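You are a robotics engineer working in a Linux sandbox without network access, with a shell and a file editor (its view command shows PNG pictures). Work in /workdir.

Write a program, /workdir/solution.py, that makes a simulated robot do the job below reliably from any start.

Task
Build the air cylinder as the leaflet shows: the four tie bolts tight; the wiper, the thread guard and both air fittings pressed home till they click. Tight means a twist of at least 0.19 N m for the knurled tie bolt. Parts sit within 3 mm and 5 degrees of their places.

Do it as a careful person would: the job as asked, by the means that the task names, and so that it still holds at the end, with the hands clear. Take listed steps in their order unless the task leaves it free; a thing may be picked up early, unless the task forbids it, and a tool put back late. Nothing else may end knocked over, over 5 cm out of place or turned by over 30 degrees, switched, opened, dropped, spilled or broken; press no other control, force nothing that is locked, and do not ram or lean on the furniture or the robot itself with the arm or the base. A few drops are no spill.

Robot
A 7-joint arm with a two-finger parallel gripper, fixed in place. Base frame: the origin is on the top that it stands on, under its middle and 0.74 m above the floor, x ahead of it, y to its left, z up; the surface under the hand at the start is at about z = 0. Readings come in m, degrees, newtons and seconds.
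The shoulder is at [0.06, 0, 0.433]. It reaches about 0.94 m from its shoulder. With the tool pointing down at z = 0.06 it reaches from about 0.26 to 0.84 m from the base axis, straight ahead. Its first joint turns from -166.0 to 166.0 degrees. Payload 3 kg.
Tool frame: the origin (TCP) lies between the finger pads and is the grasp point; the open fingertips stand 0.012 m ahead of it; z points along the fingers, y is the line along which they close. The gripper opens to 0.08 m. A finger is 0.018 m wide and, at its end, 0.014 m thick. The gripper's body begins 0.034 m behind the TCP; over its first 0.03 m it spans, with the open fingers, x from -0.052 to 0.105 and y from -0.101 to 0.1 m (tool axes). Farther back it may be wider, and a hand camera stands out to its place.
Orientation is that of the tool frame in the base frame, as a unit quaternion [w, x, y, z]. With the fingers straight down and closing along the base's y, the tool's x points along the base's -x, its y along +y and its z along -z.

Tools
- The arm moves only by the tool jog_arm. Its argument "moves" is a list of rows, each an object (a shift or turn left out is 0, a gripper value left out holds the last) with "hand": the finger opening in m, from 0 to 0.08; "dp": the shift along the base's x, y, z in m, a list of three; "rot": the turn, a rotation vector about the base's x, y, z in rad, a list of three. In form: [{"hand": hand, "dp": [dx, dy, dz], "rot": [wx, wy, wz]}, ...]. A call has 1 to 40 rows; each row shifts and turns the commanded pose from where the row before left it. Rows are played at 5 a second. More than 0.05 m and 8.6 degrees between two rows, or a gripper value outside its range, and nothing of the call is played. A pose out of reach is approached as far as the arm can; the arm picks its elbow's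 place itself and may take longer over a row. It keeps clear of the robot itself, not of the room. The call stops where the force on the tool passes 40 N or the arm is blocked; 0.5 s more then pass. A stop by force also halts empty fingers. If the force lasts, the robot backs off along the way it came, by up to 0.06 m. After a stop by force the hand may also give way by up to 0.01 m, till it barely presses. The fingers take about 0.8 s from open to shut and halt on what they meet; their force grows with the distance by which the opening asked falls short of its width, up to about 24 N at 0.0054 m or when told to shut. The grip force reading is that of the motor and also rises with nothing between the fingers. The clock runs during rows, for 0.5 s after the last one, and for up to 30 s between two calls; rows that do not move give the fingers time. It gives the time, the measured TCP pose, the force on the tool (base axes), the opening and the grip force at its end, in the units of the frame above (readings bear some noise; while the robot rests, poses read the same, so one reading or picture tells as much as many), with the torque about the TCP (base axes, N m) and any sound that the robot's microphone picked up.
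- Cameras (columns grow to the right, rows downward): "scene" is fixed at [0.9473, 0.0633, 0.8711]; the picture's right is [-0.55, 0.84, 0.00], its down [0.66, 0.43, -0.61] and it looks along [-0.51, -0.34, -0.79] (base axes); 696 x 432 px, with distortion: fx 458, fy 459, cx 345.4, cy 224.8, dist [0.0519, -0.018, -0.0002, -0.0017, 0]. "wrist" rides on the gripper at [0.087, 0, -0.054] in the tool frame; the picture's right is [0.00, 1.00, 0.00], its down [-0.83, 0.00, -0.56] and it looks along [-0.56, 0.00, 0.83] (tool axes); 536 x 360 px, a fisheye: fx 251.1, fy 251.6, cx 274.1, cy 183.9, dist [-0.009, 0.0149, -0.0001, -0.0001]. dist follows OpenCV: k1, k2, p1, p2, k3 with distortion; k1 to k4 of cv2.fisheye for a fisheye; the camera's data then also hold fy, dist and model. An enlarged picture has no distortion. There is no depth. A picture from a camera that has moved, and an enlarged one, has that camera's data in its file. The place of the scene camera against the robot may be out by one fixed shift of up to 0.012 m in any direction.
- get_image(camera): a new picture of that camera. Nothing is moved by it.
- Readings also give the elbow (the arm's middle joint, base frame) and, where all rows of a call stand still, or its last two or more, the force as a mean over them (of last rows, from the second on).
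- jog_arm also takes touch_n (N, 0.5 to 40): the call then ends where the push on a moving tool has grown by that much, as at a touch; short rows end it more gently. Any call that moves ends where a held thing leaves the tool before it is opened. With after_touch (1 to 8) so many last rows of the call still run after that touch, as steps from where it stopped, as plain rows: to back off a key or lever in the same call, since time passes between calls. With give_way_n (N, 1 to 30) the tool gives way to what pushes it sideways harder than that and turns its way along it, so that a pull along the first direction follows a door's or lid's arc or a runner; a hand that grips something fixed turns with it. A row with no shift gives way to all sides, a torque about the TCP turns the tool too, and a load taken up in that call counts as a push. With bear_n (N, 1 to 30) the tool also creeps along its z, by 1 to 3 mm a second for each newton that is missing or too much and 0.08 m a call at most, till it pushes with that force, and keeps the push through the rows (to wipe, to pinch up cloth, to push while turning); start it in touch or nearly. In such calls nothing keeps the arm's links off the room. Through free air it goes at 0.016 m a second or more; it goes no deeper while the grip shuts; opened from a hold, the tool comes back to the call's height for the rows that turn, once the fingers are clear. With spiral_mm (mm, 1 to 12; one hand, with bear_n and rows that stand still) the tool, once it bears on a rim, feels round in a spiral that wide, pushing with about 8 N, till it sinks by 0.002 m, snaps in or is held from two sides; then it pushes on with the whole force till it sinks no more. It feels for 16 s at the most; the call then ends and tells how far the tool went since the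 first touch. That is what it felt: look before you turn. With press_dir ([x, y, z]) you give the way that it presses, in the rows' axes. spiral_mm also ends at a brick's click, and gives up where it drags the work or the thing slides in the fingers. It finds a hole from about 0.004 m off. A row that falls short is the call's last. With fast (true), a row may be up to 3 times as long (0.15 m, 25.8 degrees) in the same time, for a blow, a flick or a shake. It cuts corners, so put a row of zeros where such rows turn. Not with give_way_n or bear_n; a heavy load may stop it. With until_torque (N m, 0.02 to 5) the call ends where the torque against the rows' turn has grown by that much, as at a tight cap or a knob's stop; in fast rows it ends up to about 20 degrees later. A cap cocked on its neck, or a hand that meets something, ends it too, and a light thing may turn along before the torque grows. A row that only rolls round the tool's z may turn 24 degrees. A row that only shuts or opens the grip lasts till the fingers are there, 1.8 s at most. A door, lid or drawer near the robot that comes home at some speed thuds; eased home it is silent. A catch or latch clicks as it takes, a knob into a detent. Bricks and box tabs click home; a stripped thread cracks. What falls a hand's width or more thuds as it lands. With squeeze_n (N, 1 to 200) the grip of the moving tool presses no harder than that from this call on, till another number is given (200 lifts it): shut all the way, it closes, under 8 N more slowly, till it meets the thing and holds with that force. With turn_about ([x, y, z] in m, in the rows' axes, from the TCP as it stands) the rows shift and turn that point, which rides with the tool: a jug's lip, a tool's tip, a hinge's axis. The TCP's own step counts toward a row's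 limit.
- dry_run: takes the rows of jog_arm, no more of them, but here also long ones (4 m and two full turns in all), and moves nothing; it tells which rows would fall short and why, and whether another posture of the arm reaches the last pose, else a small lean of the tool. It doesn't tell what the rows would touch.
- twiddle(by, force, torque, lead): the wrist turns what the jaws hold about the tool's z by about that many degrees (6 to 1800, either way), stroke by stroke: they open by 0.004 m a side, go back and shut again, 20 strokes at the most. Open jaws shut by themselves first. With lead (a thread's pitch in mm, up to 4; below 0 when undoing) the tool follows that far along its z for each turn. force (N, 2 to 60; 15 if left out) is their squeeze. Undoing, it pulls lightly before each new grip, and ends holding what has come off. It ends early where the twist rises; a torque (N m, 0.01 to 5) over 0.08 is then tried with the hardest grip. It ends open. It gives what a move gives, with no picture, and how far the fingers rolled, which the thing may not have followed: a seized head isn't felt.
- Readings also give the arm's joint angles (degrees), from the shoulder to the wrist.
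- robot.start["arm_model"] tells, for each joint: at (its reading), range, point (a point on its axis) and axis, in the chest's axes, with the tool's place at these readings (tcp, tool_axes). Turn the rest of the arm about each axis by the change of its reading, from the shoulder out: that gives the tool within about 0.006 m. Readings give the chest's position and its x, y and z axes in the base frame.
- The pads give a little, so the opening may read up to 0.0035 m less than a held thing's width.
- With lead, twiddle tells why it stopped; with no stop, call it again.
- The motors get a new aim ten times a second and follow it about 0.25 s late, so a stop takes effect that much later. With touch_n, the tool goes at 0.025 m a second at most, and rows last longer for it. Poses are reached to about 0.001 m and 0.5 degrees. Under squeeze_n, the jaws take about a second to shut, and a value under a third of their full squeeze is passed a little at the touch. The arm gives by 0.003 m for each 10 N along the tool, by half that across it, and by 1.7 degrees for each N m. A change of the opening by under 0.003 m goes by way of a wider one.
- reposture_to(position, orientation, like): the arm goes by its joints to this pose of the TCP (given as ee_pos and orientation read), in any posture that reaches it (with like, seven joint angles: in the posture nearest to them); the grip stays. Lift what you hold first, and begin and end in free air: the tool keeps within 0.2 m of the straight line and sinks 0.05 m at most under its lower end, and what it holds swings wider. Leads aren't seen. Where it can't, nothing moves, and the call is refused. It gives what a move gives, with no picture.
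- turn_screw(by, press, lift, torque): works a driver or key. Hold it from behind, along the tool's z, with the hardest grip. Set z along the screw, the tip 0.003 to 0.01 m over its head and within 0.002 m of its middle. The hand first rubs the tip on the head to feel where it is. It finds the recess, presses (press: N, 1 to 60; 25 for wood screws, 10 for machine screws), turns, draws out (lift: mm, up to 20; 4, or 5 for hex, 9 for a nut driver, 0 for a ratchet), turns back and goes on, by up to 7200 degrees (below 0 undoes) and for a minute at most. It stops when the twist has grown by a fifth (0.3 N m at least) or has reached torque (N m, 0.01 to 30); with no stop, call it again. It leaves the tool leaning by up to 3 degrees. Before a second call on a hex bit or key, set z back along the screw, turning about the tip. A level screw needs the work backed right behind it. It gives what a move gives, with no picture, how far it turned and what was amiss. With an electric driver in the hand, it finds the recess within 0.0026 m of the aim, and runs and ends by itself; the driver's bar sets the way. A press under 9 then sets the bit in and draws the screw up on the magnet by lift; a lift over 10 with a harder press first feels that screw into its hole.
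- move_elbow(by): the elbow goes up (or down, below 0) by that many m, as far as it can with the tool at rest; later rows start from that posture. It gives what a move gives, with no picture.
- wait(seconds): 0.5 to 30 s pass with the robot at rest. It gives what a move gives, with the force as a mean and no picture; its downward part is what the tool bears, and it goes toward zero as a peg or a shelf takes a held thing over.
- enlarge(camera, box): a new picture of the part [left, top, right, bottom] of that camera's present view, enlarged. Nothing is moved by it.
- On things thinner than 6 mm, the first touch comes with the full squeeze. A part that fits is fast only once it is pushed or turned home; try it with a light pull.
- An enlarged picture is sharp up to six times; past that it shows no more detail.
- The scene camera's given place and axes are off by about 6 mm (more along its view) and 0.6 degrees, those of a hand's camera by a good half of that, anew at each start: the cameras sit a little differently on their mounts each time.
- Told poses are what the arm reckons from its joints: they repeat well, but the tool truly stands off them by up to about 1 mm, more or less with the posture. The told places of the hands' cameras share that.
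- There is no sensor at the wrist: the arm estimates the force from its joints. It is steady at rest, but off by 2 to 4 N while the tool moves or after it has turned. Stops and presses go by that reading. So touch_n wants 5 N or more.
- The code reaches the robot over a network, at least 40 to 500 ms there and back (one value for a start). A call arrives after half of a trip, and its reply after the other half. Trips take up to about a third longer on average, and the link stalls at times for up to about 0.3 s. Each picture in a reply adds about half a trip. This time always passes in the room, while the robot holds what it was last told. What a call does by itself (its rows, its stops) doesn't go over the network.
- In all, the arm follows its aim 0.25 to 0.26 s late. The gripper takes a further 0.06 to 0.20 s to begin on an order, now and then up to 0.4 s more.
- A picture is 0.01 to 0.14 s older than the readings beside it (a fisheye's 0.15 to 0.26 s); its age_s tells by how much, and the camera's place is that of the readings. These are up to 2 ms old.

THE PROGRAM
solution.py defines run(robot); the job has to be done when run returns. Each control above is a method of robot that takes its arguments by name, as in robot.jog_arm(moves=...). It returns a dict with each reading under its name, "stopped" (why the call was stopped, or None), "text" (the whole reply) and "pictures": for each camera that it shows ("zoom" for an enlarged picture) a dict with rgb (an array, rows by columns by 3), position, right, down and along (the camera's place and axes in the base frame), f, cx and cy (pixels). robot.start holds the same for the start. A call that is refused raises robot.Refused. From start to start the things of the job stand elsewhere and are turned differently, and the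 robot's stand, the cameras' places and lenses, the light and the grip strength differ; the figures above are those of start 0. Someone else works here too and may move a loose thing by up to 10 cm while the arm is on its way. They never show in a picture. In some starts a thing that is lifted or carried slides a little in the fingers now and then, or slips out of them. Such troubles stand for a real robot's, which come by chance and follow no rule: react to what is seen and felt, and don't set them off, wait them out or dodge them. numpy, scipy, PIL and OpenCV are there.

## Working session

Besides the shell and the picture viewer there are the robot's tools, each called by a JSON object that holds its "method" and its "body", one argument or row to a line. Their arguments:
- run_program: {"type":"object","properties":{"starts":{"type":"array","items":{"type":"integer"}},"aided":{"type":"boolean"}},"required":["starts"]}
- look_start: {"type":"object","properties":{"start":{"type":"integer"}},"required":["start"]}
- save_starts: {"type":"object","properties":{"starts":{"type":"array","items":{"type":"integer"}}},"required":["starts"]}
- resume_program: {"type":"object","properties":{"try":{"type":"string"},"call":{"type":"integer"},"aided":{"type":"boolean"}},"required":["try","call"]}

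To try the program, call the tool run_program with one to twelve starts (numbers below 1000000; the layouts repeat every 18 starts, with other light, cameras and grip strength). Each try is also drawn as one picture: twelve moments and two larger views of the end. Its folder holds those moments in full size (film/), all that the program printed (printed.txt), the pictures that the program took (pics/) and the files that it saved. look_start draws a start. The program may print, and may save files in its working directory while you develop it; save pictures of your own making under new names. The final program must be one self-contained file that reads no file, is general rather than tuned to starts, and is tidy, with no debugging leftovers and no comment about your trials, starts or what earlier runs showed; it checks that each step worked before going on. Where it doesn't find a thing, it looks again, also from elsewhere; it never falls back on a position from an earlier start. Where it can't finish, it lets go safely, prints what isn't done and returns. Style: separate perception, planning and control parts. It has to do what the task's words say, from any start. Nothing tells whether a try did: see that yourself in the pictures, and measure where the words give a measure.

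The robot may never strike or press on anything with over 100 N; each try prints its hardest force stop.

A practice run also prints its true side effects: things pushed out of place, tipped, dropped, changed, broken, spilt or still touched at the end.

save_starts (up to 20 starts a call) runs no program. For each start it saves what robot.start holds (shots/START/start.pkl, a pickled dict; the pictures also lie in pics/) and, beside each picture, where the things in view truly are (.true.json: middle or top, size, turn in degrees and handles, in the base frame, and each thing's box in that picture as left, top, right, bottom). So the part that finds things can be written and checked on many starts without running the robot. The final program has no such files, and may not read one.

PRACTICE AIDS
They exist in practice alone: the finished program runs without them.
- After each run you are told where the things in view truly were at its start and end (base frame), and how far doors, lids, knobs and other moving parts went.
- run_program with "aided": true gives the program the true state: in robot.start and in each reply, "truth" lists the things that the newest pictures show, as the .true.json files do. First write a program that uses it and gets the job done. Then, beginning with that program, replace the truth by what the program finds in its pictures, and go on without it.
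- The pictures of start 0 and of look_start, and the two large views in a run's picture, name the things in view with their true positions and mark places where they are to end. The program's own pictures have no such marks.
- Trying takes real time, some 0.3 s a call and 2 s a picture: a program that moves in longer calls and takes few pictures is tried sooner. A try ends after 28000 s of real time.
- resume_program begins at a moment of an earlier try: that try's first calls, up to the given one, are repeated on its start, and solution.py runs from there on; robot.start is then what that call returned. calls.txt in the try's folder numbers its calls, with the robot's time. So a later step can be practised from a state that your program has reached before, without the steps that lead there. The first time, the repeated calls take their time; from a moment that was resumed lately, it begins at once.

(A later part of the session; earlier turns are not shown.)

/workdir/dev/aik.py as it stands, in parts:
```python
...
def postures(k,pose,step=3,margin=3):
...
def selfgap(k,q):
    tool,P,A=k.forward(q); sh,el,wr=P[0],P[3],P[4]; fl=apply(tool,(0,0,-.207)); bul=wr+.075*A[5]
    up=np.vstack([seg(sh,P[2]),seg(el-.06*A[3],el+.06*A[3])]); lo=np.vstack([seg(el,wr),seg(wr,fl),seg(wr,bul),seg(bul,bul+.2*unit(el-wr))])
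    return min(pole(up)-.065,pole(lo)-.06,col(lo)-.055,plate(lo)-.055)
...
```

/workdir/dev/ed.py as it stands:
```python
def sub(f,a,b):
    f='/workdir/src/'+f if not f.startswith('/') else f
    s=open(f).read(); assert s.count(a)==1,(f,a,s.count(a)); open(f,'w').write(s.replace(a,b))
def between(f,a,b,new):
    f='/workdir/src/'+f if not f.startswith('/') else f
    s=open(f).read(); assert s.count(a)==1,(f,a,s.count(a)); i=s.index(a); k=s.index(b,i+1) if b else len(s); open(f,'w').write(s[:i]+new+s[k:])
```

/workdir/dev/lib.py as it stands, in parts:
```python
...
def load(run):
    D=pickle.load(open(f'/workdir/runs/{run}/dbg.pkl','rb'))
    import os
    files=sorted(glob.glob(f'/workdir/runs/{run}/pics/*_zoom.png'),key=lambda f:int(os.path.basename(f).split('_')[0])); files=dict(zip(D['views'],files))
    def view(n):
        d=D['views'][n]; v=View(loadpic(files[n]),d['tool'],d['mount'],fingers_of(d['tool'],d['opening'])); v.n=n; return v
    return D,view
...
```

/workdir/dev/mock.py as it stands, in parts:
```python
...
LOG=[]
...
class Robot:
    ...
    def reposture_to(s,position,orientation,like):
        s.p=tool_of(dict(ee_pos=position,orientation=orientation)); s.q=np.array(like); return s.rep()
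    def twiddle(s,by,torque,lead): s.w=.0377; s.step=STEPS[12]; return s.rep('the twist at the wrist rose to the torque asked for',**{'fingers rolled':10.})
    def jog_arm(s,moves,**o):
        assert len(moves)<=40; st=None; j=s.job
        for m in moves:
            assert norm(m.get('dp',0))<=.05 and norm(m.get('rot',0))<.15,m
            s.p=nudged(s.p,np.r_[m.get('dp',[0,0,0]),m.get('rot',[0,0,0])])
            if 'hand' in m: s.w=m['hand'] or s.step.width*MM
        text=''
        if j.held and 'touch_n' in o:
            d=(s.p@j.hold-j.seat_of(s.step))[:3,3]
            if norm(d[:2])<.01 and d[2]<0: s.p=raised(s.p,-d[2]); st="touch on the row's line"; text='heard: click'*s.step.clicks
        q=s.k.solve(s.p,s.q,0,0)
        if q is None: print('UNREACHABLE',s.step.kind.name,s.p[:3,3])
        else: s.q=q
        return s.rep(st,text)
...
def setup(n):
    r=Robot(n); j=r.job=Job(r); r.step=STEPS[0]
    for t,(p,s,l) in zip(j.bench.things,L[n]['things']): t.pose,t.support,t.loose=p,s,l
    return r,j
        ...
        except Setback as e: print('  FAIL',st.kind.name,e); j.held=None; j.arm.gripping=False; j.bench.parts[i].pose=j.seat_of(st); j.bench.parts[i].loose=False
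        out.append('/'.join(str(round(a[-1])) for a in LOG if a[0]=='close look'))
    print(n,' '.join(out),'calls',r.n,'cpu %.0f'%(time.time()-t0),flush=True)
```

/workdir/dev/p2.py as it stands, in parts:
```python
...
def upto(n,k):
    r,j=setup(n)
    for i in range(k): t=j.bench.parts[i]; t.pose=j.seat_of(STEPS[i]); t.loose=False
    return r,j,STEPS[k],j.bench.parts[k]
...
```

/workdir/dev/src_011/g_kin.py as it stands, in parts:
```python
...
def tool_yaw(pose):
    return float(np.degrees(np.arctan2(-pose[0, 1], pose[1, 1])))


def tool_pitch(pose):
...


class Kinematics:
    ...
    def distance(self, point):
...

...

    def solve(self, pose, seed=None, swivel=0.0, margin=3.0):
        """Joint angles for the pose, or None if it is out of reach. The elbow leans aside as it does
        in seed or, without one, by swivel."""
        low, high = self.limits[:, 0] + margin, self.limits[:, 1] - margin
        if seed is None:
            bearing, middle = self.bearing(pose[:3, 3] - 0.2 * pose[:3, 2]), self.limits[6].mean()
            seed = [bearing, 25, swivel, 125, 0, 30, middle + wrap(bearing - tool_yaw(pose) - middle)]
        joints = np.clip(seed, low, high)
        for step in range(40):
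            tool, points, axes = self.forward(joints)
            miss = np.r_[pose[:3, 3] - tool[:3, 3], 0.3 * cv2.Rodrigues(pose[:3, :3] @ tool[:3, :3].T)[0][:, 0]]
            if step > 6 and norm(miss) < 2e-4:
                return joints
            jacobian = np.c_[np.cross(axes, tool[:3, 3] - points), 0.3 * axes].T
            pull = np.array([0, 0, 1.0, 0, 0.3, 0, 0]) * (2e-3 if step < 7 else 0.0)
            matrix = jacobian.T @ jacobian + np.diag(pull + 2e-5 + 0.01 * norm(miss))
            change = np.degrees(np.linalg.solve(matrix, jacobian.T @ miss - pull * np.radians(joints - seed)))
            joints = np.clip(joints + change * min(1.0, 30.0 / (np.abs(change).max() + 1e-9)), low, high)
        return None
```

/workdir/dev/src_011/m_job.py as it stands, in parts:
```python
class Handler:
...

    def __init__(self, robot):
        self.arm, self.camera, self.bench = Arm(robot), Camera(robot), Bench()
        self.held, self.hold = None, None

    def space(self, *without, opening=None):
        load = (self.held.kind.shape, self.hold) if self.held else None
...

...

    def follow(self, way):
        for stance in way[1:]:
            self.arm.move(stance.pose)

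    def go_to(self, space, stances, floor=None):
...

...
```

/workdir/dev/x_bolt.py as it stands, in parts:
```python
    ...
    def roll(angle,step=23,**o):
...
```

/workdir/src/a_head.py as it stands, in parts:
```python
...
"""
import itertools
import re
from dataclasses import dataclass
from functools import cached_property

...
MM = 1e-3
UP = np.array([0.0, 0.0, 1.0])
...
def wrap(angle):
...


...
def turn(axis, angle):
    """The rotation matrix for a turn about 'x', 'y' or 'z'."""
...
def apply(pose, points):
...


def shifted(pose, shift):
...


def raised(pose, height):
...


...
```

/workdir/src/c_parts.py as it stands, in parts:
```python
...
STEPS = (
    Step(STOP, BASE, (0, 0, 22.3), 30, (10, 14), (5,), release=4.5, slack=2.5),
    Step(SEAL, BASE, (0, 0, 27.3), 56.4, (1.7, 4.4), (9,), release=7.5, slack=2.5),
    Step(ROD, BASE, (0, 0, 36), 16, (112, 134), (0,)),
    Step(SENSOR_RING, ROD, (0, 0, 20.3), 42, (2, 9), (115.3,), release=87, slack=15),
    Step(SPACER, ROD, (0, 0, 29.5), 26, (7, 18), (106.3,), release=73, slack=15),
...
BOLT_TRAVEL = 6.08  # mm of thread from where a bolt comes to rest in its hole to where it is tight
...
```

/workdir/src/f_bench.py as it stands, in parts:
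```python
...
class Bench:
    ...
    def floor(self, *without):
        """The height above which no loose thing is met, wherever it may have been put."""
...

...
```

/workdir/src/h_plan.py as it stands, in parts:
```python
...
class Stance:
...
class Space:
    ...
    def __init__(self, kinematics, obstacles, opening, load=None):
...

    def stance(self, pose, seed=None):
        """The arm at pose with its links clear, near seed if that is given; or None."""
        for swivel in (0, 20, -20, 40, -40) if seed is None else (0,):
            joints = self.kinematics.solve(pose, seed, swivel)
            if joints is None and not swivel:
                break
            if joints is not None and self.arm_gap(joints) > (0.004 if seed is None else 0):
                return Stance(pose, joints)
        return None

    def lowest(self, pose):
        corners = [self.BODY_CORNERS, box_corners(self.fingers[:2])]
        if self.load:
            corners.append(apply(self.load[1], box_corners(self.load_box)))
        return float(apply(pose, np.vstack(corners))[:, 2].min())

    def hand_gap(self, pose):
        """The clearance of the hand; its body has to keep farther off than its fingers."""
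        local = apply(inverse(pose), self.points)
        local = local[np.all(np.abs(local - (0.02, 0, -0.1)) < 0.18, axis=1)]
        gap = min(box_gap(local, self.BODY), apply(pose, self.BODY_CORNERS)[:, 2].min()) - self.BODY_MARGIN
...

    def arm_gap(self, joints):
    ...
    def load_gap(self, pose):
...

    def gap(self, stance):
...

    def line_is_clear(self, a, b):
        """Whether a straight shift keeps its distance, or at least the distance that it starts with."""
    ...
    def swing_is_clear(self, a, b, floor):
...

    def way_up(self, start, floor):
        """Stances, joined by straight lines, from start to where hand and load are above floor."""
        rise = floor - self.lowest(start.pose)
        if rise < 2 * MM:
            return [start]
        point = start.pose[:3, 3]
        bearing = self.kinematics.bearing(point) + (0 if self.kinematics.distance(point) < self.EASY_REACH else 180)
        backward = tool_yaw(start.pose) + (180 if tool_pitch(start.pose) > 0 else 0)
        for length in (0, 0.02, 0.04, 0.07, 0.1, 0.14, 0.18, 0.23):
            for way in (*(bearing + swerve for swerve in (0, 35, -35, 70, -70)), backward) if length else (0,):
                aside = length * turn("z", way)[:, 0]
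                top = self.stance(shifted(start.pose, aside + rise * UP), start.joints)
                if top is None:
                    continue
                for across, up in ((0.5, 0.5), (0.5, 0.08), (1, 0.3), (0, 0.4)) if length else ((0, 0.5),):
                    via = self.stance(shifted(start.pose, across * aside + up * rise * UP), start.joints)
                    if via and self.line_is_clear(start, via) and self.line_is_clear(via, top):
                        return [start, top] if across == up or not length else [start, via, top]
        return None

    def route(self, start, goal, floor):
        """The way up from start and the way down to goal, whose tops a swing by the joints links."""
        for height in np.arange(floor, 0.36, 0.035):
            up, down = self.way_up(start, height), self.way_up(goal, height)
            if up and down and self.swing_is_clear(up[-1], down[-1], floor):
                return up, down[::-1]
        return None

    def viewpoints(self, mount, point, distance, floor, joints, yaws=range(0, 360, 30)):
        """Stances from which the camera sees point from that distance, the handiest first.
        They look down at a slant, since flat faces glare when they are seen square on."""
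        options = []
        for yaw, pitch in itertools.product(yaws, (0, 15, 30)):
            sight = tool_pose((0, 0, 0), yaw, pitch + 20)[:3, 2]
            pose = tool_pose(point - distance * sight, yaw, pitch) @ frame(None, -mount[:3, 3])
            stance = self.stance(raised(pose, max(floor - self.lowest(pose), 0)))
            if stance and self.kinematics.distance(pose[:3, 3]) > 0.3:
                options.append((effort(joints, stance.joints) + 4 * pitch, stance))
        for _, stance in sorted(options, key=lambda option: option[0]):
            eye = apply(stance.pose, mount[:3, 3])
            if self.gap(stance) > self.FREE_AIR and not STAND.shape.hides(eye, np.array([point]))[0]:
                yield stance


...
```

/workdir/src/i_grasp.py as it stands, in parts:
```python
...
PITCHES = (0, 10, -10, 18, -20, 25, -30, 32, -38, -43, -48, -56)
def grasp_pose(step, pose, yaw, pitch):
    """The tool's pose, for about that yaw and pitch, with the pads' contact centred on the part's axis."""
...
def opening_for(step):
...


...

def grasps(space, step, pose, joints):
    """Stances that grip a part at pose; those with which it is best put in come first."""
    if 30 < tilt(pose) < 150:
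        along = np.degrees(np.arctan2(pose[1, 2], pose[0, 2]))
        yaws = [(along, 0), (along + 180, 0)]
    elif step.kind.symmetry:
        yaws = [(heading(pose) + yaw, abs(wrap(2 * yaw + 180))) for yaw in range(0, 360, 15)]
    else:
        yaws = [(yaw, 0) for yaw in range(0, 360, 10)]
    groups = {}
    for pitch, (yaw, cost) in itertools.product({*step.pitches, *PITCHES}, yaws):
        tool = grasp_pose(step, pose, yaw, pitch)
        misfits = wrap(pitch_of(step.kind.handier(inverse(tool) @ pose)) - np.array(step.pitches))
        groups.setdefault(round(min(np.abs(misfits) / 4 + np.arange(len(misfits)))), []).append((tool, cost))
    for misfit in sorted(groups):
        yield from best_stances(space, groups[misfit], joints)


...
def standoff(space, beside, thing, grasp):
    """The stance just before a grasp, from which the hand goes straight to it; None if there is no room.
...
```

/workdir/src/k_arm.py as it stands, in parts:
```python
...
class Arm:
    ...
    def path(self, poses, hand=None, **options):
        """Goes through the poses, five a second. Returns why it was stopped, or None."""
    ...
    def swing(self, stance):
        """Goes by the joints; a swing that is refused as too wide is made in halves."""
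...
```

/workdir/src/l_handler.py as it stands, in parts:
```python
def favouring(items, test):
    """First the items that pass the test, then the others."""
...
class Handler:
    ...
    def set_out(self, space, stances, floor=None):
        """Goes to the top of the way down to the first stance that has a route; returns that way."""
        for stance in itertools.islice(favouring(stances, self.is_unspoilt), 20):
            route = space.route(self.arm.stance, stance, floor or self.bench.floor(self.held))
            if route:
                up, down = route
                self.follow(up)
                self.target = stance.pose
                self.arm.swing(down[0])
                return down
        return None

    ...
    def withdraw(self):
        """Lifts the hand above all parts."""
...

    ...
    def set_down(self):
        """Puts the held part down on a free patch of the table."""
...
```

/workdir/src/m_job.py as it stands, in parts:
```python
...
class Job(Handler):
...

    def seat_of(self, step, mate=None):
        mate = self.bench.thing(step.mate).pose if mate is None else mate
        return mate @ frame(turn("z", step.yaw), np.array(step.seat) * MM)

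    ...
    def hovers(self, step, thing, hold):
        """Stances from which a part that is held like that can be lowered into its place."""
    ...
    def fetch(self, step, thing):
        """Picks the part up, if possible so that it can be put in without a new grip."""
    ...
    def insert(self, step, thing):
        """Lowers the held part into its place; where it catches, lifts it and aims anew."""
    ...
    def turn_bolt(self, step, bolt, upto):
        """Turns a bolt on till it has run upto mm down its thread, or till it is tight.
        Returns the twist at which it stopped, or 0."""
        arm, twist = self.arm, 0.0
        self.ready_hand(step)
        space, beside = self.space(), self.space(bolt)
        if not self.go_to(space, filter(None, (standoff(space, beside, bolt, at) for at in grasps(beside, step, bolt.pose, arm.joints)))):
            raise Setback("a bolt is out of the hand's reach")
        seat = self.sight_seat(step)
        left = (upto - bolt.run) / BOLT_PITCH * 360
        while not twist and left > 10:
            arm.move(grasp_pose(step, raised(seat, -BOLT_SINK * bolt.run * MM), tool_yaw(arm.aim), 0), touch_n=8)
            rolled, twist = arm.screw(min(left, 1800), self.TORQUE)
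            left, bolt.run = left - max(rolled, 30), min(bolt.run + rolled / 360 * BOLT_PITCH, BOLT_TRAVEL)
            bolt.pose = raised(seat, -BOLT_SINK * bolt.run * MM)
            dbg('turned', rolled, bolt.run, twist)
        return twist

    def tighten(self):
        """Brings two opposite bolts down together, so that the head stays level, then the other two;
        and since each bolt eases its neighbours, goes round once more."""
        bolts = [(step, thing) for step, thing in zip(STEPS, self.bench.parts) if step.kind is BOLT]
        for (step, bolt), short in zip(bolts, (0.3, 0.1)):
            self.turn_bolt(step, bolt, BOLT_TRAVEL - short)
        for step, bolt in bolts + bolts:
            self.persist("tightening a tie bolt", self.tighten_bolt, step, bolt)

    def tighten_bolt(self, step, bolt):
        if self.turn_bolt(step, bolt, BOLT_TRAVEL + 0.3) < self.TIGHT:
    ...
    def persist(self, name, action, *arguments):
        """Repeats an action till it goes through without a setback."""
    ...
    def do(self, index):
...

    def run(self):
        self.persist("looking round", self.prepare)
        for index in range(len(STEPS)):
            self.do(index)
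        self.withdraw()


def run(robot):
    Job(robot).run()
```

```bash
cd /workdir && cat > dev/q2.py <<'E'
import sys; sys.path.insert(0,'/workdir/dev')
from mock import *
n,k=int(sys.argv[1]),int(sys.argv[2])
r,j=setup(n)
for i in range(k):
    st=STEPS[i]; j.bench.parts[i].pose=j.seat_of(st); j.bench.parts[i].loose=False
st=STEPS[k]; th=j.bench.parts[k]; r.step=st
j.fetch(st,th)
a=j.arm.stance; print(tool_yaw(a.pose),tool_pitch(a.pose),a.pose[:3,3],a.joints)
sp=j.space(); floor=j.bench.floor(th)
H=list(itertools.islice(j.hovers(st,th,j.hold),3))
for h in np.arange(floor,.36,.035):
    t=time.time(); up=sp.way_up(a,h); print(round(h,3),up and [s.pose[:3,3] for s in up], up and (sp.hand_gap(up[-1].pose),sp.arm_gap(up[-1].joints),sp.load_gap(up[-1].pose)),time.time()-t)
    for g in H[:1]:
        d=sp.way_up(g,h)
        print('   down',d and (d[-1].pose[:3,3],sp.hand_gap(d[-1].pose),sp.arm_gap(d[-1].joints),sp.load_gap(d[-1].pose)), up and d and sp.swing_is_clear(up[-1],d[-1],floor))
E
(OMP_NUM_THREADS=1 timeout 200 python3 -u dev/q2.py 2 13 > /tmp/m2.txt 2>&1 &) ; OMP_NUM_THREADS=1 timeout 200 python3 -u dev/q2.py 10 12 > /tmp/m10.txt 2>&1; sleep 8; cat /tmp/m2.txt /tmp/m10.txt
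```

```text
130.0 18.0 [ 0.219  -0.105   0.0262] [ -44.8599   38.1165    7.7517  167.4792    8.1429   -7.7818 -175.928 ]
0.086 [array([ 0.219 , -0.105 ,  0.0262]), array([ 0.2524, -0.127 ,  0.1042])] (0.045423917287693384, 0.005413508681016324, 0.06681108705461489) 0.07030892372131348
   down (array([0.2808, 0.2802, 0.2177]), 0.01823292890644841, 0.05734242022707707, 0.014000000000000012) False
0.121 [array([ 0.219 , -0.105 ,  0.0262]), array([ 0.2774, -0.1435,  0.1392])] (0.05897126734624945, 0.00987571111983343, 0.05999999999999998) 0.10886168479919434
   down (array([0.2808, 0.2802, 0.2177]), 0.01823292890644841, 0.05734242022707707, 0.014000000000000012) False
0.156 [array([ 0.219 , -0.105 ,  0.0262]), array([ 0.2774, -0.1435,  0.1742])] (0.08155009336795659, 0.0015402500451690698, 0.09487023462161273) 0.11056852340698242
   down (array([0.2808, 0.2802, 0.2177]), 0.01823292890644841, 0.05734242022707707, 0.014000000000000012) False
0.191 [array([ 0.219 , -0.105 ,  0.0262]), array([ 0.3025, -0.1601,  0.2092])] (0.11574584611794786, 0.022680880045445356, 0.11649748530539727) 0.1381239891052246
   down (array([0.2808, 0.2802, 0.2177]), 0.01823292890644841, 0.05734242022707707, 0.014000000000000012) False
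0.226 [array([ 0.219 , -0.105 ,  0.0262]), array([ 0.2774, -0.1435,  0.0916]), array([ 0.2774, -0.1435,  0.2442])] (0.0896846237908057, 0.004752315075943009, 0.09487023462161273) 0.13514423370361328
   down (array([0.2808, 0.2802, 0.2442]), 0.04269428580177011, 0.059755978391055564, 0.04049999999999998) False
0.261 [array([ 0.219 , -0.105 ,  0.0262]), array([ 0.2774, -0.1435,  0.1021]), array([ 0.2774, -0.1435,  0.2792])] (0.09759476575483074, 0.016301049124250774, 0.09485483870967738) 0.13931703567504883
   down (array([0.2808, 0.2802, 0.2792]), np.float64(0.2867077089294534), 0.0667394855595449, 0.07549999999999996) False
0.296 [array([ 0.219 , -0.105 ,  0.0262]), array([ 0.2357, -0.116 ,  0.0492]), array([ 0.2524, -0.127 ,  0.3142])] (0.05943245005060226, 0.000764925999107588, 0.0659999999999999) 0.10383725166320801
   down (array([0.2808, 0.2802, 0.3142]), np.float64(0.32170770892945344), 0.07763608342404801, 0.1104999930 -30 [ 19.  46. -19. 165.  13.  -2. -40.] so True hov 48 route False 2.0
-30 -38 [-31.  39.  -1. 155.  -1.  24.  -1.] so True hov 27 route True 1.1
-20 -38 [-23.  39.  -5. 156.  -5.  24.  -3.] so True hov 27 route True 1.1
-10 -38 [-15.  39.  -8. 156.  -8.  22.  -5.] so True hov 27 route True 1.1
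0 -38 [ -6.  40. -13. 157.  -9.  20.  -9.] so True hov 27 route True 1.1
-69.99999999999999 -43.0 [ 0.1078 -0.1513  0.0444] [-70.6172  34.1365  -0.7565 159.4745  -1.0486  29.3885  -0.2232]
0.086 [array([ 0.1078, -0.1513,  0.0444]), array([ 0.1139, -0.1704,  0.1224])] (0.02166169740174297, 0.031066739559297174, 0.026460042638000163) 0.08314156532287598
   down (array([0.5045, 0.0344, 0.2359]), 0.025657766975336872, 0.11476845120430171, 0.01400000000000004) False
0.121 [array([ 0.1078, -0.1513,  0.0444]), array([ 0.1139, -0.1704,  0.1574])] (0.026579813771926104, 0.019717945100262327, 0.026460042638000163) 0.08793520927429199
   down (array([0.5045, 0.0344, 0.2359]), 0.025657766975336872, 0.11476845120430171, 0.01400000000000004) False
0.156 [array([ 0.1078, -0.1513,  0.0444]), array([ 0.1139, -0.1704,  0.1924])] (0.029633822647686835, 0.013360678370138893, 0.047503270198212134) 0.04780244827270508
   down (array([0.5045, 0.0344, 0.2359]), 0.025657766975336872, 0.11476845120430171, 0.01400000000000004) False
0.191 [array([ 0.1078, -0.1513,  0.0444]), array([ 0.1109, -0.1608,  0.0591]), array([ 0.1139, -0.1704,  0.2274])] (0.020628771469707142, 0.012922314123404416, 0.047503270198212134) 0.05562448501586914
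   down (array([0.5045, 0.0344, 0.2359]), 0.025657766975336872, 0.11476845120430171, 0.01400000000000004) False
0.226 [array([ 0.1078, -0.1513,  0.0444]), array([ 0.1199, -0.1894,  0.2624])] (0.022595361439670548, 0.03331939323545216, 0.06657257208113476) 0.8611829280853271
   down (array([0.5045, 0.0344, 0.2624]), 0.04399474318080189, 0.12171382401714254, 0.04049999999999998) True
0.261 [array([ 0.1078, -0.1513,  0.0444]), array([ 0.1139, -0.1704,  0.1203]), array([ 0.1139, -0.1704,  0.2974])] (0.009194845264170259, 0.03018708558546329, 0.049653375971333506) 0.11275291442871094
   down (array([0.5045, 0.0344, 0.2974]), 0.06935591500306645, 0.1282219091000131, 0.07550000000000001) False
0.296 [array([ 0.1078, -0.1513,  0.0444]), array([ 0.1139, -0.1704,  0.1308]), array([ 0.1139, -0.1704,  0.3324])] (0.008838605235317109, 0.046515623080816956, 0.04965337597133349) 0.1024327278137207
   down (array([0.5045, 0.0344, 0.3324]), np.float64(0.323398524106367), 0.13117229663823646, 0.11050000000000004) False
0.331 [array([ 0.1078, -0.1513,  0.0444]), array([ 0.1139, -0.1704,  0.1413]), array([ 0.1139, -0.1704,  0.3674])] (0.008482365206463904, 0.06646997181490033, 0.03361406177747384) 0.19530463218688965
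   down (array([0.5045, 0.0344, 0.3674]), np.float64(0.358398524106367), 0.1330637069367532, 0.14550000000000007) False
```

```bash
cd /workdir && for n in 0 1 2 4 6 7 10 11 13 14 15 17; do echo "== $n: $(grep -c . runs/011_start$n/log.txt) $(grep ===== runs/011_start$n/log.txt | tail -1) :: $(tail -2 runs/011_start$n/log.txt | head -1 | cut -c1-200)"; done; cat > dev/q3.py <<'E'
import sys; sys.path.insert(0,'/workdir/dev')
from mock import *
n=6
r,j=setup(n)
for i in range(12):
    st=STEPS[i]; j.bench.parts[i].pose=j.seat_of(st); j.bench.parts[i].loose=False
j.arm.opening=opening_for(STEPS[8])
for k in range(8,12):
    st=STEPS[k]; th=j.bench.parts[k]; sp=j.space(th); print(th.pose[:3,3])
    for yaw in range(0,360,20):
        row=[]
        for dz in (0,.034):
            p=raised(grasp_pose(st,th.pose,yaw,0),dz); q=j.arm.kinematics.solve(p); s=sp.stance(p)
            row+=[round(sp.hand_gap(p)*1000),q is not None and (q.round(),round(sp.arm_gap(q)*1000)),s and s.joints.round()]
        if k in(8,9,10,11) and j.arm.kinematics.distance(th.pose[:3,3])<.29: print(yaw,*row)
E
python3 dev/q3.py
```

```text
== 0: 411     dbg('=====',STEPS[i].kind.name,i); _MISC.setdefault('snap',{})[i]=_pickle.dumps(_snap(j)); _do(j,i) :: TypeError: unsupported operand type(s) for /: 'NoneType' and 'float'
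== 1: 45  :: 43 wait seconds=0.5 -> t=88.2 p=[510.7, 633.4, 382.7] F=[-0.7, 1.6, -0.6] w=80.1 g=0.1
== 2: 42  :: 40 wait seconds=0.5 -> t=84.1 p=[411.3, 525.5, 415.7] F=[-2.6, 2.2, -0.4] w=80.0 g=0.1
== 4: 733     dbg('=====',STEPS[i].kind.name,i); _MISC.setdefault('snap',{})[i]=_pickle.dumps(_snap(j)); _do(j,i) :: <run_path>.Setback: the arm found no way (it found no way there; nothing moved)
== 6: 39  :: 37 wait seconds=0.5 -> t=68.0 p=[465.3, 426.9, 418.5] F=[1.3, 0.9, -4.0] w=80.0 g=0.1
== 7: 45  :: 43 wait seconds=0.5 -> t=88.5 p=[463.8, 525.2, 425.5] F=[0.8, -2.7, -0.1] w=80.0 g=0.2
== 10: 45  :: 43 wait seconds=0.5 -> t=91.1 p=[749.7, 124.6, 414.8] F=[1.4, -2.6, 1.2] w=80.0 g=0.0
== 11: 45  :: 43 wait seconds=0.5 -> t=84.7 p=[464.3, 524.7, 421.1] F=[1.2, -2.5, -0.8] w=80.0 g=0.1
== 13: 45  :: 43 wait seconds=0.5 -> t=82.1 p=[404.9, 580.6, 415.4] F=[-1.9, 4.5, 2.4] w=80.0 g=0.0
== 14: 45  :: 43 wait seconds=0.5 -> t=80.0 p=[463.9, 524.5, 412.3] F=[-0.8, -1.9, 2.1] w=80.1 g=0.1
== 15: 45  :: 43 wait seconds=0.5 -> t=91.0 p=[418.8, 617.1, 418.9] F=[3.0, -0.2, 1.1] w=79.9 g=0.0
== 17: 45  :: 43 wait seconds=0.5 -> t=90.3 p=[676.9, 52.9, 420.8] F=[-2.7, 0.0, -2.0] w=80.0 g=0.0
[0.364  0.1459 0.03  ]
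[0.2961 0.214  0.03  ]
[0.296 0.146 0.03 ]
0 8 False None 19 False None
20 12 False None 22 False None
40 17 False None 22 False None
60 14 False None 22 False None
80 12 False None 22 False None
100 7 False None 13 False None
120 1 False None 11 False None
140 2 False None 11 False None
160 5 False None 11 False None
180 8 False None 19 False None
200 12 False None 22 False None
220 17 False None 22 False None
240 14 False None 22 False None
260 12 False None 22 False None
280 7 False None 13 False None
300 1 False None 11 False None
320 2 False None 11 False None
340 5 False None 11 False None
[0.3641 0.2139 0.03  ]
```

```bash
cd /workdir && cat dev/aik.py; python3 -c "
import pickle,numpy as np
np.set_printoptions(suppress=True,precision=4)
for n in (0,6):
  s=pickle.load(open(f'shots/{n}/start.pkl','rb')); print(s['arm_model'])"
```

```text
from p2 import *
def turns(axis,ang): return Rotation.from_rotvec(np.asarray(ang)[:,None]*axis)
def phase(axis,u,w,c=None):
    up=u-np.outer(u@axis,axis); A=(up*w).sum(-1); B=(np.cross(axis,u)*w).sum(-1); ph=np.arctan2(B,A)
    if c is None: return ph
    x=(c-((u-up)*w).sum(-1))/np.hypot(A,B); return ph,np.arccos(np.clip(x,-1,1)),np.abs(x)<=1
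def postures(k,pose,step=3,margin=3):
    A,P=k.axes,k.points; S,W=P[0],P[4]
    t7=np.radians(np.arange(*k.limits[6],step)-k.zero[6]); t7=np.r_[t7,t7]; sg=np.repeat([1,-1],len(t7)//2)
    G=pose@inverse(k.tool); u=turns(A[6],t7).apply(apply(inverse(G),S)-P[6])+P[6]-W
    a,b=(W-P[3])[None],(S-P[3])[None]
    ph,d,ok=phase(A[3],a,b,((a*a).sum()+(b*b).sum()-(u*u).sum(1))/2); t4=ph-d
    v=turns(-A[3],t4).apply(b[0])-a
    ph,d,ok2=phase(A[5],u,A[4][None],v@A[4]); t6=ph+sg*d
    t5=phase(A[4],turns(A[5],t6).apply(u),v)
    R=Rotation.from_matrix(G[:3,:3])*(turns(A[3],t4)*turns(A[4],t5)*turns(A[5],t6)*turns(A[6],t7)).inv()*Rotation.from_euler('ZYZ',k.zero[:3],degrees=True)
    q=np.c_[R.as_euler('ZYZ',degrees=True),np.degrees(np.c_[t4,t5,t6,t7])+k.zero[3:]]; m=k.limits.mean(1); q=m+wrap(q-m)
    return q[ok&ok2&np.all((q>k.limits[:,0]+margin)&(q<k.limits[:,1]-margin),1)]
seg=lambda a,b,n=12:a+np.linspace(0,1,n)[:,None]*(b-a)
SKIN=np.vstack([seg(np.array(a),np.array(b),8) for B_ in Space.BODY for a in itertools.product(*B_) for b in itertools.product(*B_) if a<b and sum(x!=y for x,y in zip(a,b))==1])
pole=lambda p:np.hypot(p[:,0]+.16,p[:,1]-.18).min()-.027
col=lambda p:(np.hypot(p[:,0]-.06,p[:,1])-np.where(p[:,2]>.33,.11,.08)+np.maximum(p[:,2]-.45,0)).min()
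def plate(p):
    g=np.maximum(np.array([-.205,-.127,.068])-p,p-np.array([.147,.217,.1])); return (np.linalg.norm(np.maximum(g,0),axis=1)+np.minimum(g.max(1),0)).min()
def selfgap(k,q):
    tool,P,A=k.forward(q); sh,el,wr=P[0],P[3],P[4]; fl=apply(tool,(0,0,-.207)); bul=wr+.075*A[5]
    up=np.vstack([seg(sh,P[2]),seg(el-.06*A[3],el+.06*A[3])]); lo=np.vstack([seg(el,wr),seg(wr,fl),seg(wr,bul),seg(bul,bul+.2*unit(el-wr))])
    return min(pole(up)-.065,pole(lo)-.06,col(lo)-.055,plate(lo)-.055)
def gp(seat,yaw,p,e):
    g=tool_pose((0,0,0),yaw,p); g[:3,3]=seat[:3,3]-e*MM*unit(g[:3,2]*(1,1,0)); return raised(g,.0375-apply(g,PAD)[:,2].min())
if __name__=='__main__':
  for n in (6,2,7,13,3,4,17):
    r,j,st,th=upto(n,16); k=j.arm.kinematics; seat=j.seat_of(st); h=heading(j.bench.base.pose)
    sp=Space(k,j.bench.bodies(th,j.bench.things[0]),.023); print(n,seat[:2,3])
    for p in (30,34,38,44,-55,-62,-72):
        o=''; bq=(-1,None)
        for y in range(-80,41,10):
            g=gp(seat,h+y+(180 if p>0 else 0),p,9); hg=min(sp.hand_gap(raised(g,.004)),sp.hand_gap(raised(g,.015)))+.005
            sk=np.vstack([apply(g,SKIN),apply(raised(g,.015),SKIN)])
            if hg<.002: o+='  .'; continue
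            if min(col(sk),plate(sk))<.003: o+='  P'; continue
            Q=postures(k,g); c=sorted(((selfgap(k,q),tuple(q.round())) for q in Q),reverse=True)
            c=next((x for x in c if sp.arm_gap(np.array(x[1]))>0),None)
            o+='  k' if not len(Q) else '  -' if not c or c[0]<0 else '%3d'%min(c[0]*1000,99)
            if c and c[0]>bq[0]: bq=c
        print('%4d'%p,o,np.array(bq[1]))
{'at': [-45.79, -7.21, -0.17, 141.33, -0.06, 45.77, -45.86], 'range': [[-164.0, 164.0], [-99.0, 99.0], [-164.0, 164.0], [6.0, 174.0], [-164.0, 164.0], [-33.0, 179.0], [-209.0, 119.0]], 'point': [[0.06, 0.0, 0.0], [0.06, 0.0, 0.0], [0.0324, 0.0284, 0.3135], [0.0893, -0.0304, 0.3239], [0.3209, -0.2698, 0.1158], [0.3209, -0.2698, 0.1158], [0.3822, -0.3332, 0.009]], 'axis': [[0.0, 0.0, 1.0], [0.7168, 0.6973, 0.0], [-0.0875, 0.0899, 0.9921], [0.7188, 0.6952, 0.0004], [0.4993, -0.5159, -0.6962], [0.7183, 0.6957, -0.0004], [0.001, -0.0016, -1.0]], 'slides': [False, False, False, False, False, False, False], 'tcp': [0.3823, -0.3333, -0.091], 'tool_axes': [[-1.0, 0.001, -0.001], [0.001, 1.0, -0.0016], [0.001, -0.0016, -1.0]]}
{'at': [26.87, 4.1, 0.5, 135.19, -0.08, 40.7, 27.39], 'range': [[-164.0, 164.0], [-99.0, 99.0], [-164.0, 164.0], [6.0, 174.0], [-164.0, 164.0], [-33.0, 179.0], [-209.0, 119.0]], 'point': [[0.06, 0.0, 0.0], [0.06, 0.0, 0.0], [0.0802, 0.0102, 0.3152], [0.1532, 0.0481, 0.3093], [0.4311, 0.1921, 0.072], [0.4311, 0.1921, 0.072], [0.5093, 0.2326, -0.035]], 'axis': [[0.0, 0.0, 1.0], [-0.452, 0.892, 0.0], [0.0638, 0.0324, 0.9974], [-0.4598, 0.888, 0.0006], [0.579, 0.3003, -0.758], [-0.4606, 0.8876, -0.0002], [0.0002, -0.0002, -1.0]], 'slides': [False, False, False, False, False, False, False], 'tcp': [0.5093, 0.2326, -0.135], 'tool_axes': [[-1.0, -0.0007, -0.0002], [-0.0007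, 1.0, -0.0002], [0.0002, -0.0002, -1.0]]}
```

```bash
cd /workdir && cat > dev/q4.py <<'E'
from aik import *
r,j,st,th=upto(6,12); k=j.arm.kinematics
st=STEPS[10]; th=j.bench.parts[10]; j.arm.opening=opening_for(st); sp=j.space(th)
for dz in (0,.034,.13):
  for yaw in (40,220):
    p=raised(grasp_pose(st,th.pose,yaw,0),dz); Q=postures(k,p,3,0)
    print(dz,yaw,len(Q))
    for q in Q[::max(len(Q)//8,1)]: print('   ',q.round(),round(sp.arm_gap(q)*1000),round(selfgap(k,q)*1000))
E
cd dev && python3 q4.py; cat p2.py
```

```text
0 40 45
    [142.  44. -83. 169.  85.  44. -62.] -20 -28
    [141.  12. -91. 172.  57.  14. -47.] -13 26
    [-79.  11.  94. 173. -54.  13.  28.] -56 -30
    [-76.  31.  84. 169. -78.  31.  43.] -56 -32
    [   4.   17.   35.  148.  152.  -21. -155.] 80 112
    [  -7.   19.   50.  150.  138.  -22. -140.] 73 112
    [ -19.   24.   63.  153.  124.  -26. -125.] 64 112
    [151.  92. -77. 170. 103.  90. -59.] -50 -55
    [  84.   25.  -65.  153. -122.  -27.  106.] 4 63
0 220 48
    [ -84.    8.  101.  174.  -45.   11. -158.] -59 -26
    [ -76.   23.   86.  170.  -72.   24. -140.] -57 -32
    [  86.   27.  -67.  154. -119.  -29.  -77.] -1 57
    [  73.   20.  -52.  150. -136.  -23.  -59.] 28 94
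    [  59.   17.  -34.  148. -152.  -20.  -41.] 55 113
    [ 11.  16.  26. 147. 159. -20.  16.] 83 112
    [ -3.  18.  44. 149. 144. -21.  34.] 76 112
    [-16.  23.  60. 152. 127. -25.  52.] 66 112
0.034 40 29
    [150.  62. -92. 170.  84.  63. -59.] -55 -57
    [ 157.   32. -105.  173.   64.   34.  -50.] -15 -15
    [-100.   25.  113.  174.  -56.   28.   28.] -58 -24
    [-90.  39. 100. 172. -70.  41.  37.] -59 -30
    [  -4.   12.   41.  147.  162.  -25. -167.] 83 112
    [ -15.   14.   54.  148.  154.  -26. -158.] 80 112
    [ -23.   17.   64.  149.  146.  -27. -149.] 76 112
    [ -29.   20.   72.  151.  138.  -29. -140.] 72 112
    [ -33.   25.   78.  152.  129.  -32. -131.] 66 112
    [  96.   25.  -77.  152. -130.  -32.  115.] 17 95
0.034 220 33
    [-100.   25.  113.  174.  -56.   28. -152.] -58 -24
    [ -88.   48.   96.  171.  -77.   49. -140.] -58 -32
    [  95.   23.  -75.  152. -133.  -31.  -62.] 22 102
    [  88.   18.  -66.  150. -144.  -28.  -50.] 41 113
    [  78.   14.  -53.  148. -155.  -26.  -38.] 58 113
    [ -4.  12.  41. 147. 162. -25.  13.] 83 112
    [-18.  15.  57. 148. 151. -26.  25.] 79 112
    [-27.  19.  69. 150. 141. -29.  37.] 73 112
    [-33.  25.  78. 152. 129. -32.  49.] 66 112
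0.13 40 15
    [ 150.   89. -109.  168.   71.   93.  -59.] -50 -56
    [ 154.   79. -112.  169.   67.   84.  -56.] -60 -71
    [ 157.   72. -115.  170.   62.   77.  -53.] -61 -74
    [ 161.   66. -118.  170.   58.   71.  -50.] -62 -72
    [-123.   44.  146.  174.  -31.   49.   13.] -26 1
    [-119.   46.  142.  173.  -35.   51.   16.] -28 2
    [-115.   48.  137.  173.  -39.   53.   19.] -30 4
    [-111.   51.  133.  173.  -43.   56.   22.] -32 7
    [-108.   54.  129.  172.  -47.   59.   25.] -33 8
    [-104.   57.  125.  171.  -51.   62.   28.] -36 10
    [-100.   62.  121.  171.  -55.   67.   31.] -38 11
    [-97.  67. 118. 170. -59.  72.  34.] -40 11
    [-93.  73. 114. 170. -63.  78.  37.] -44 11
    [-90.  81. 111. 169. -67.  85.  40.] -50 8
    [-86.  91. 109. 168. -72.  95.  43.] -58 0
0.13 220 11
    [-122.   44.  146.  174.  -31.   49. -167.] -25 1
    [-119.   46.  142.  173.  -35.   51. -164.] -28 2
    [-115.   48.  137.  173.  -39.   53. -161.] -30 4
    [-111.   51.  133.  173.  -43.   56. -158.] -32 7
    [-108.   54.  129.  172.  -47.   59. -155.] -33 8
    [-104.   57.  125.  171.  -51.   62. -152.] -36 10
    [-100.   62.  121.  171.  -55.   67. -149.] -37 11
    [ -97.   67.  118.  170.  -59.   72. -146.] -40 12
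    [ -93.   73.  114.  170.  -63.   78. -143.] -44 11
    [ -90.   81.  111.  169.  -67.   85. -140.] -50 8
    [ -86.   91.  109.  168.  -72.   95. -137.] -58 0
from mock import *
def upto(n,k):
    r,j=setup(n)
    for i in range(k): t=j.bench.parts[i]; t.pose=j.seat_of(STEPS[i]); t.loose=False
    return r,j,STEPS[k],j.bench.parts[k]
def who(j,pose,opening,*wo,fingers=True):
    return sorted((round(Space(j.arm.kinematics,[t.body],opening).hand_gap(pose,fingers)/MM,1),t.kind.name) for t in j.bench.things if t.pose is not None and t not in wo)[:2]
if __name__=='__main__':
  for k,ps in ((16,(25,30,33,37,41,45,50,-60,-70,-80)),(6,(-38,-43,-48,-52,-56,-65,45,55)),(15,(0,20,42,-48)),(12,(0,20,42,-43)),(13,(0,42,-43)),(7,(0,42,-43)),(0,(0,20,42,-43)),(3,(0,42,-43))):
    r,j,st,th=upto(0,k); print(st.kind.name)
    for p in ps:
        seat=raised(j.seat_of(st),st.release*MM); sp=Space(j.arm.kinematics,j.bench.bodies(*[t for t in j.bench.things if t.loose]),st.width*MM+.007)
        G=[(sp.hand_gap(grasp_pose(st,seat,y,p),False)/MM,y) for y in range(0,360,15)]; g,y=max(G)
        print('  ',p,'best %.1f'%g,'n ok',sum(a>1.5 for a,_ in G),'with fingers',sum(sp.hand_gap(grasp_pose(st,seat,y,p))>0 for y in range(0,360,15)),who(j,grasp_pose(st,seat,y,p),st.width*MM,th,fingers=False)[0], 'load gap',)
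  for n in (1,4):
    r,j,st,th=upto(n,5); print(th.pose[:3,3],apply(inverse(j.bench.base.pose),th.pose[:3,3]))
    sp=j.space(th,opening=opening_for(st)); G=list(itertools.islice(grasps(sp,st,th.pose,j.arm.joints),40)); print([(round(tool_pitch(g.pose)),round(tool_yaw(g.pose)),standoff(j.space(opening=opening_for(st)),sp,th,g) is not None) for g in G])
```

```bash
cd /workdir && cat > /tmp/e1.py <<'E'
import sys; sys.path.insert(0,'/workdir/dev')
from ed import *
sub('a_head.py','from functools import cached_property','from functools import cache, cached_property')
between('g_kin.py','    def solve(','        joints = np.clip(seed','''    def seed(self, pose, swivel=0.0, roll=0.0):
        """Rough joint angles for the pose, with the elbow aside by swivel and the forearm rolled by roll."""
        bearing, middle = self.bearing(pose[:3, 3] - 0.2 * pose[:3, 2]), self.limits[6].mean()
        spin = middle + wrap(bearing - tool_yaw(pose) - roll - middle)
        return np.array([bearing - 0.7 * swivel, 18, swivel, 148, roll, -15, spin] if roll else [bearing, 25, swivel, 125, 0, 30, spin])

    def solve(self, pose, seed, margin=3.0):
        """Joint angles near seed for the pose, or None if it is out of reach."""
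        low, high = self.limits[:, 0] + margin, self.limits[:, 1] - margin
''')
between('h_plan.py','    def stance(self','    def lowest','''    def stance(self, pose, seed=None):
        """The arm at pose with its links clear, near seed if that is given; or None.
        Close to the robot, some poses are only reached with the forearm rolled over."""
        kinematics = self.kinematics
        if seed is not None:
            joints = kinematics.solve(pose, seed)
            return Stance(pose, joints) if joints is not None and self.arm_gap(joints) > 0 else None
        families = [[(swivel, 0) for swivel in (0, 20, -20, 40, -40)]]
        if kinematics.distance(apply(pose, (0, 0, -0.2))) < 0.31:
            families += [[(40, 145)], [(-40, -145)]]
        for family in families:
            for posture in family:
                joints = kinematics.solve(pose, kinematics.seed(pose, *posture))
                if joints is None:
                    break
                if self.arm_gap(joints) > 0.004:
                    return Stance(pose, joints)
        return None

''')
between('h_plan.py','    def way_up(self','    def viewpoints','''    def way_up(self, start, floor):
        """Stances, joined by straight lines, from start to where hand and load are in free air above floor."""
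        rise = max(floor - self.lowest(start.pose), self.FREE_AIR + 0.004 - self.gap(start))
        if rise < 2 * MM:
            return [start]
        point = start.pose[:3, 3]
        bearing = self.kinematics.bearing(point) + (0 if self.kinematics.distance(point) < self.EASY_REACH else 180)
        backward = tool_yaw(start.pose) + (180 if tool_pitch(start.pose) > 0 else 0)
        for length in (0, 0.02, 0.04, 0.07, 0.1, 0.14, 0.18, 0.23):
            for way in (*(bearing + swerve for swerve in (0, 35, -35, 70, -70)), backward) if length else (0,):
                aside = length * turn("z", way)[:, 0]
                for lift in rise + np.array([0] if length else [0, 0.03, 0.06, 0.09]):
                    top = self.stance(shifted(start.pose, aside + lift * UP), start.joints)
                    if top is None or self.gap(top) < self.FREE_AIR:
                        continue
                    for across, up in ((0.5, 0.5), (0.5, 0.08), (1, 0.3), (0, 0.4), (0, 0.8)) if length else ((0.5, 0.5),):
                        via = self.stance(shifted(start.pose, across * aside + up * lift * UP), start.joints)
                        if via and self.line_is_clear(start, via) and self.line_is_clear(via, top):
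                            return [start, top] if across == up else [start, via, top]
        return None

    def route(self, start, goals, floor):
        """For the first goal that has them: the way up from start and the way down to that goal,
        whose tops a swing by the joints links."""
        way_out = cache(lambda height: self.way_up(start, height))
        for goal in goals:
            for height in filter(way_out, np.arange(floor, 0.36, 0.035)):
                up, down = way_out(height), self.way_up(goal, height)
                if down and self.swing_is_clear(up[-1], down[-1], floor):
                    return up, down[::-1]
        return None

''')
between('l_handler.py','        for stance in itertools.islice(favouring','    def follow','''        goals = itertools.islice(favouring(stances, self.is_unspoilt), 20)
        route = space.route(self.arm.stance, goals, floor or self.bench.floor(self.held))
        if route is None:
            return None
        up, down = route
        self.follow(up)
        self.target = down[-1].pose
        self.arm.swing(down[0])
        return down

''')
sub('i_grasp.py','''def grasps(space, step, pose, joints):''','''def grasps(space, step, pose, joints, pitches=PITCHES):''')
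sub('i_grasp.py','{*step.pitches, *PITCHES}','{*step.pitches, *pitches}')
sub('m_job.py','''        if not self.go_to(space, filter(None, (standoff(space, beside, bolt, at) for at in grasps(beside, step, bolt.pose, arm.joints)))):
''','''        stances = grasps(beside, step, bolt.pose, arm.joints, pitches=[0])
        if not self.go_to(space, filter(None, (standoff(space, beside, bolt, stance) for stance in stances))):
''')
sub('m_job.py','''            self.turn_bolt(step, bolt, BOLT_TRAVEL - short)''','''            self.persist("running a tie bolt down", self.turn_bolt, step, bolt, BOLT_TRAVEL - short)''')
between('m_job.py','    def run(self):','def run(robot)','''    def stand_clear(self):
        """Puts down whatever is still held, and takes the hand away."""
        if self.held:
            self.set_down()
        self.withdraw()

    def run(self):
        done = 0
        try:
            self.persist("looking round", self.prepare)
            while done < len(STEPS):
                self.do(done)
                done += 1
            print("The cylinder is built.")
        except Setback:
            left = [step.kind.name for step in STEPS[done:]]
            print("Not fitted:", ", ".join(left) + ("; the tie bolts are not all tight." if not self.tightened else "."))
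        with contextlib.suppress(Setback):
            self.persist("standing clear", self.stand_clear)


''')
sub('a_head.py','import itertools','import contextlib\nimport itertools')
sub('m_job.py','''    def seat_of(self''','''    def __init__(self, robot):
        super().__init__(robot)
        self.tightened = False

    def seat_of(self''')
sub('m_job.py','''self.tighten_bolt, step, bolt)
''','''self.tighten_bolt, step, bolt)
        self.tightened = True
''')
sub('/workdir/dev/mock.py','s.k.solve(s.p,s.q,0,0)','s.k.solve(s.p,s.q,0)')
sub('/workdir/dev/mock.py','''s.q=np.array(like); return''','''s.q=np.array(like); LOG.append(('swing',s.q)); return''')
sub('/workdir/dev/mock.py','''for a in LOG if a[0]=='close look'))''','''for a in LOG if a[0]=='close look')+'f'*sum(a[0]=='swing' and abs(a[1][4])>110 for a in LOG))''')
E
python3 /tmp/e1.py && export OMP_NUM_THREADS=1 && (timeout 560 python3 -u dev/mock.py 2 6 0 1 3 4 5 7 8 > /tmp/m2.txt 2>&1 &) ; OMP_NUM_THREADS=1 timeout 560 python3 -u dev/mock.py 10 9 11 12 13 14 15 16 17 > /tmp/m10.txt 2>&1; sleep 8; cat /tmp/m2.txt /tmp/m10.txt
```

```text
cylinder head: there is no way to put it down
cylinder head: there is no way to put it down
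cylinder head: there is no way to put it down
cylinder head: there is no way to put it down
cylinder head: there is no way to put it down
cylinder head: there is no way to put it down
cylinder head: there is no way to put it down
cylinder head: there is no way to put it down
cylinder head: there is no way to put it down
cylinder head: there is no way to put it down
cylinder head: there is no way to put it down
cylinder head: there is no way to put it down
  FAIL cylinder head there is no way to put it down
tie bolt: it is out of the hand's reach
tie bolt: it is out of the hand's reach
tie bolt: it is out of the hand's reach
tie bolt: it is out of the hand's reach
tie bolt: it is out of the hand's reach
tie bolt: it is out of the hand's reach
tie bolt: it is out of the hand's reach
tie bolt: it is out of the hand's reach
tie bolt: it is out of the hand's reach
tie bolt: it is out of the hand's reach
tie bolt: it is out of the hand's reach
tie bolt: it is out of the hand's reach
  FAIL tie bolt it is out of the hand's reach
tie bolt: it is out of the hand's reach
tie bolt: it is out of the hand's reach
tie bolt: it is out of the hand's reach
tie bolt: it is out of the hand's reach
tie bolt: it is out of the hand's reach
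tie bolt: it is out of the hand's reach
tie bolt: it is out of the hand's reach
tie bolt: it is out of the hand's reach
tie bolt: it is out of the hand's reach
tie bolt: it is out of the hand's reach
tie bolt: it is out of the hand's reach
tie bolt: it is out of the hand's reach
  FAIL tie bolt it is out of the hand's reach
2 0 0 0 0 10 0 -52 0f   -10 0 0ff 0f 0 0f -48 calls 282 cpu 216
running a tie bolt down: a bolt is out of the hand's reach
running a tie bolt down: a bolt is out of the hand's reach
running a tie bolt down: a bolt is out of the hand's reach
running a tie bolt down: a bolt is out of the hand's reach
running a tie bolt down: a bolt is out of the hand's reach
running a tie bolt down: a bolt is out of the hand's reach
running a tie bolt down: a bolt is out of the hand's reach
running a tie bolt down: a bolt is out of the hand's reach
running a tie bolt down: a bolt is out of the hand's reach
running a tie bolt down: a bolt is out of the hand's reach
running a tie bolt down: a bolt is out of the hand's reach
running a tie bolt down: a bolt is out of the hand's reach
  FAIL bronze rod bush a bolt is out of the hand's reach
green air fitting: it needs a new grip
green air fitting: it needs a new grip
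green air fitting: it needs a new grip
6 0 0 0 10f 10 10 -52 -10 0 10 18 0  -10 -10 0f -43/0/-38/18 calls 296 cpu 192
0 0 0 0 0 0 0 -52 0 0 0 0 0 0 0 -10 0 -57f calls 317 cpu 32
UNREACHABLE tie bolt [0.3549 0.0956 0.1939]
1 0 0 18 18 0 0 -52 0 0 0 0 -10f 0 0 0 0 -57 calls 318 cpu 28
10 0 0 0 18 0 0 -52 0 0 0 0 0 -43 0 0 0 -56f calls 314 cpu 24
9 0 0 18 0 10 0 -52 -10 0 0 0 0 0 0 0 0 -57 calls 315 cpu 44
11 10 0 0 -10 0 0 -52 -10 0 0 0 0 0 0f 0 0 -56 calls 314 cpu 27
12 0 0 0 0 0 -10 -52 0 0 0 0 0 0f -10 -10 0 -56 calls 315 cpu 27
UNREACHABLE green air fitting [0.3851 0.1097 0.3081]
green air fitting: it needs a new grip
green air fitting: it needs a new grip
green air fitting: it needs a new grip
green air fitting: it needs a new grip
13 0 0 0 0 0 18 -52 0 0 0 0 0 32 -10 0 0 -57/0/-30/-38/25f calls 370 cpu 240
14 0 0 0 0 0 0 -52 0 0 0 0 0 10f 0 0 0 -56 calls 310 cpu 31
yellow end stop: it is out of the hand's reach
yellow end stop: it is out of the hand's reach
yellow end stop: it is out of the hand's reach
yellow end stop: it is out of the hand's reach
yellow end stop: it is out of the hand's reach
yellow end stop: it is out of the hand's reach
yellow end stop: it is out of the hand's reach
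yellow end stop: it is out of the hand's reach
yellow end stop: it is out of the hand's reach
yellow end stop: it is out of the hand's reach
yellow end stop: it is out of the hand's reach
yellow end stop: it is out of the hand's reach
  FAIL yellow end stop it is out of the hand's reach
15  0 0 0 0 0 -52 0 0 0 0 0 0 0 0 0 -57 calls 303 cpu 49
cylinder head: there is no way to put it down
cylinder head: there is no way to put it down
cylinder head: there is no way to put it down
cylinder head: there is no way to put it down
cylinder head: there is no way to put it down
cylinder head: there is no way to put it down
cylinder head: there is no way to put it down
cylinder head: there is no way to put it down
cylinder head: there is no way to put it down
cylinder head: there is no way to put it down
cylinder head: there is no way to put it down
cylinder head: there is no way to put it down
  FAIL cylinder head there is no way to put it down
16 0 0 0 0 -10 0 -52 0f 0 0 0 0 18f 0 0 0 -56 calls 312 cpu 81
tightening a tie bolt: a bolt is out of the hand's reach
tightening a tie bolt: a bolt is out of the hand's reach
tightening a tie bolt: a bolt is out of the hand's reach
tightening a tie bolt: a bolt is out of the hand's reach
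tightening a tie bolt: a bolt is out of the hand's reach
tightening a tie bolt: a bolt is out of the hand's reach
tightening a tie bolt: a bolt is out of the hand's reach
tightening a tie bolt: a bolt is out of the hand's reach
tightening a tie bolt: a bolt is out of the hand's reach
tightening a tie bolt: a bolt is out of the hand's reach
tightening a tie bolt: a bolt is out of the hand's reach
tightening a tie bolt: a bolt is out of the hand's reach
  FAIL bronze rod bush a bolt is out of the hand's reach
```

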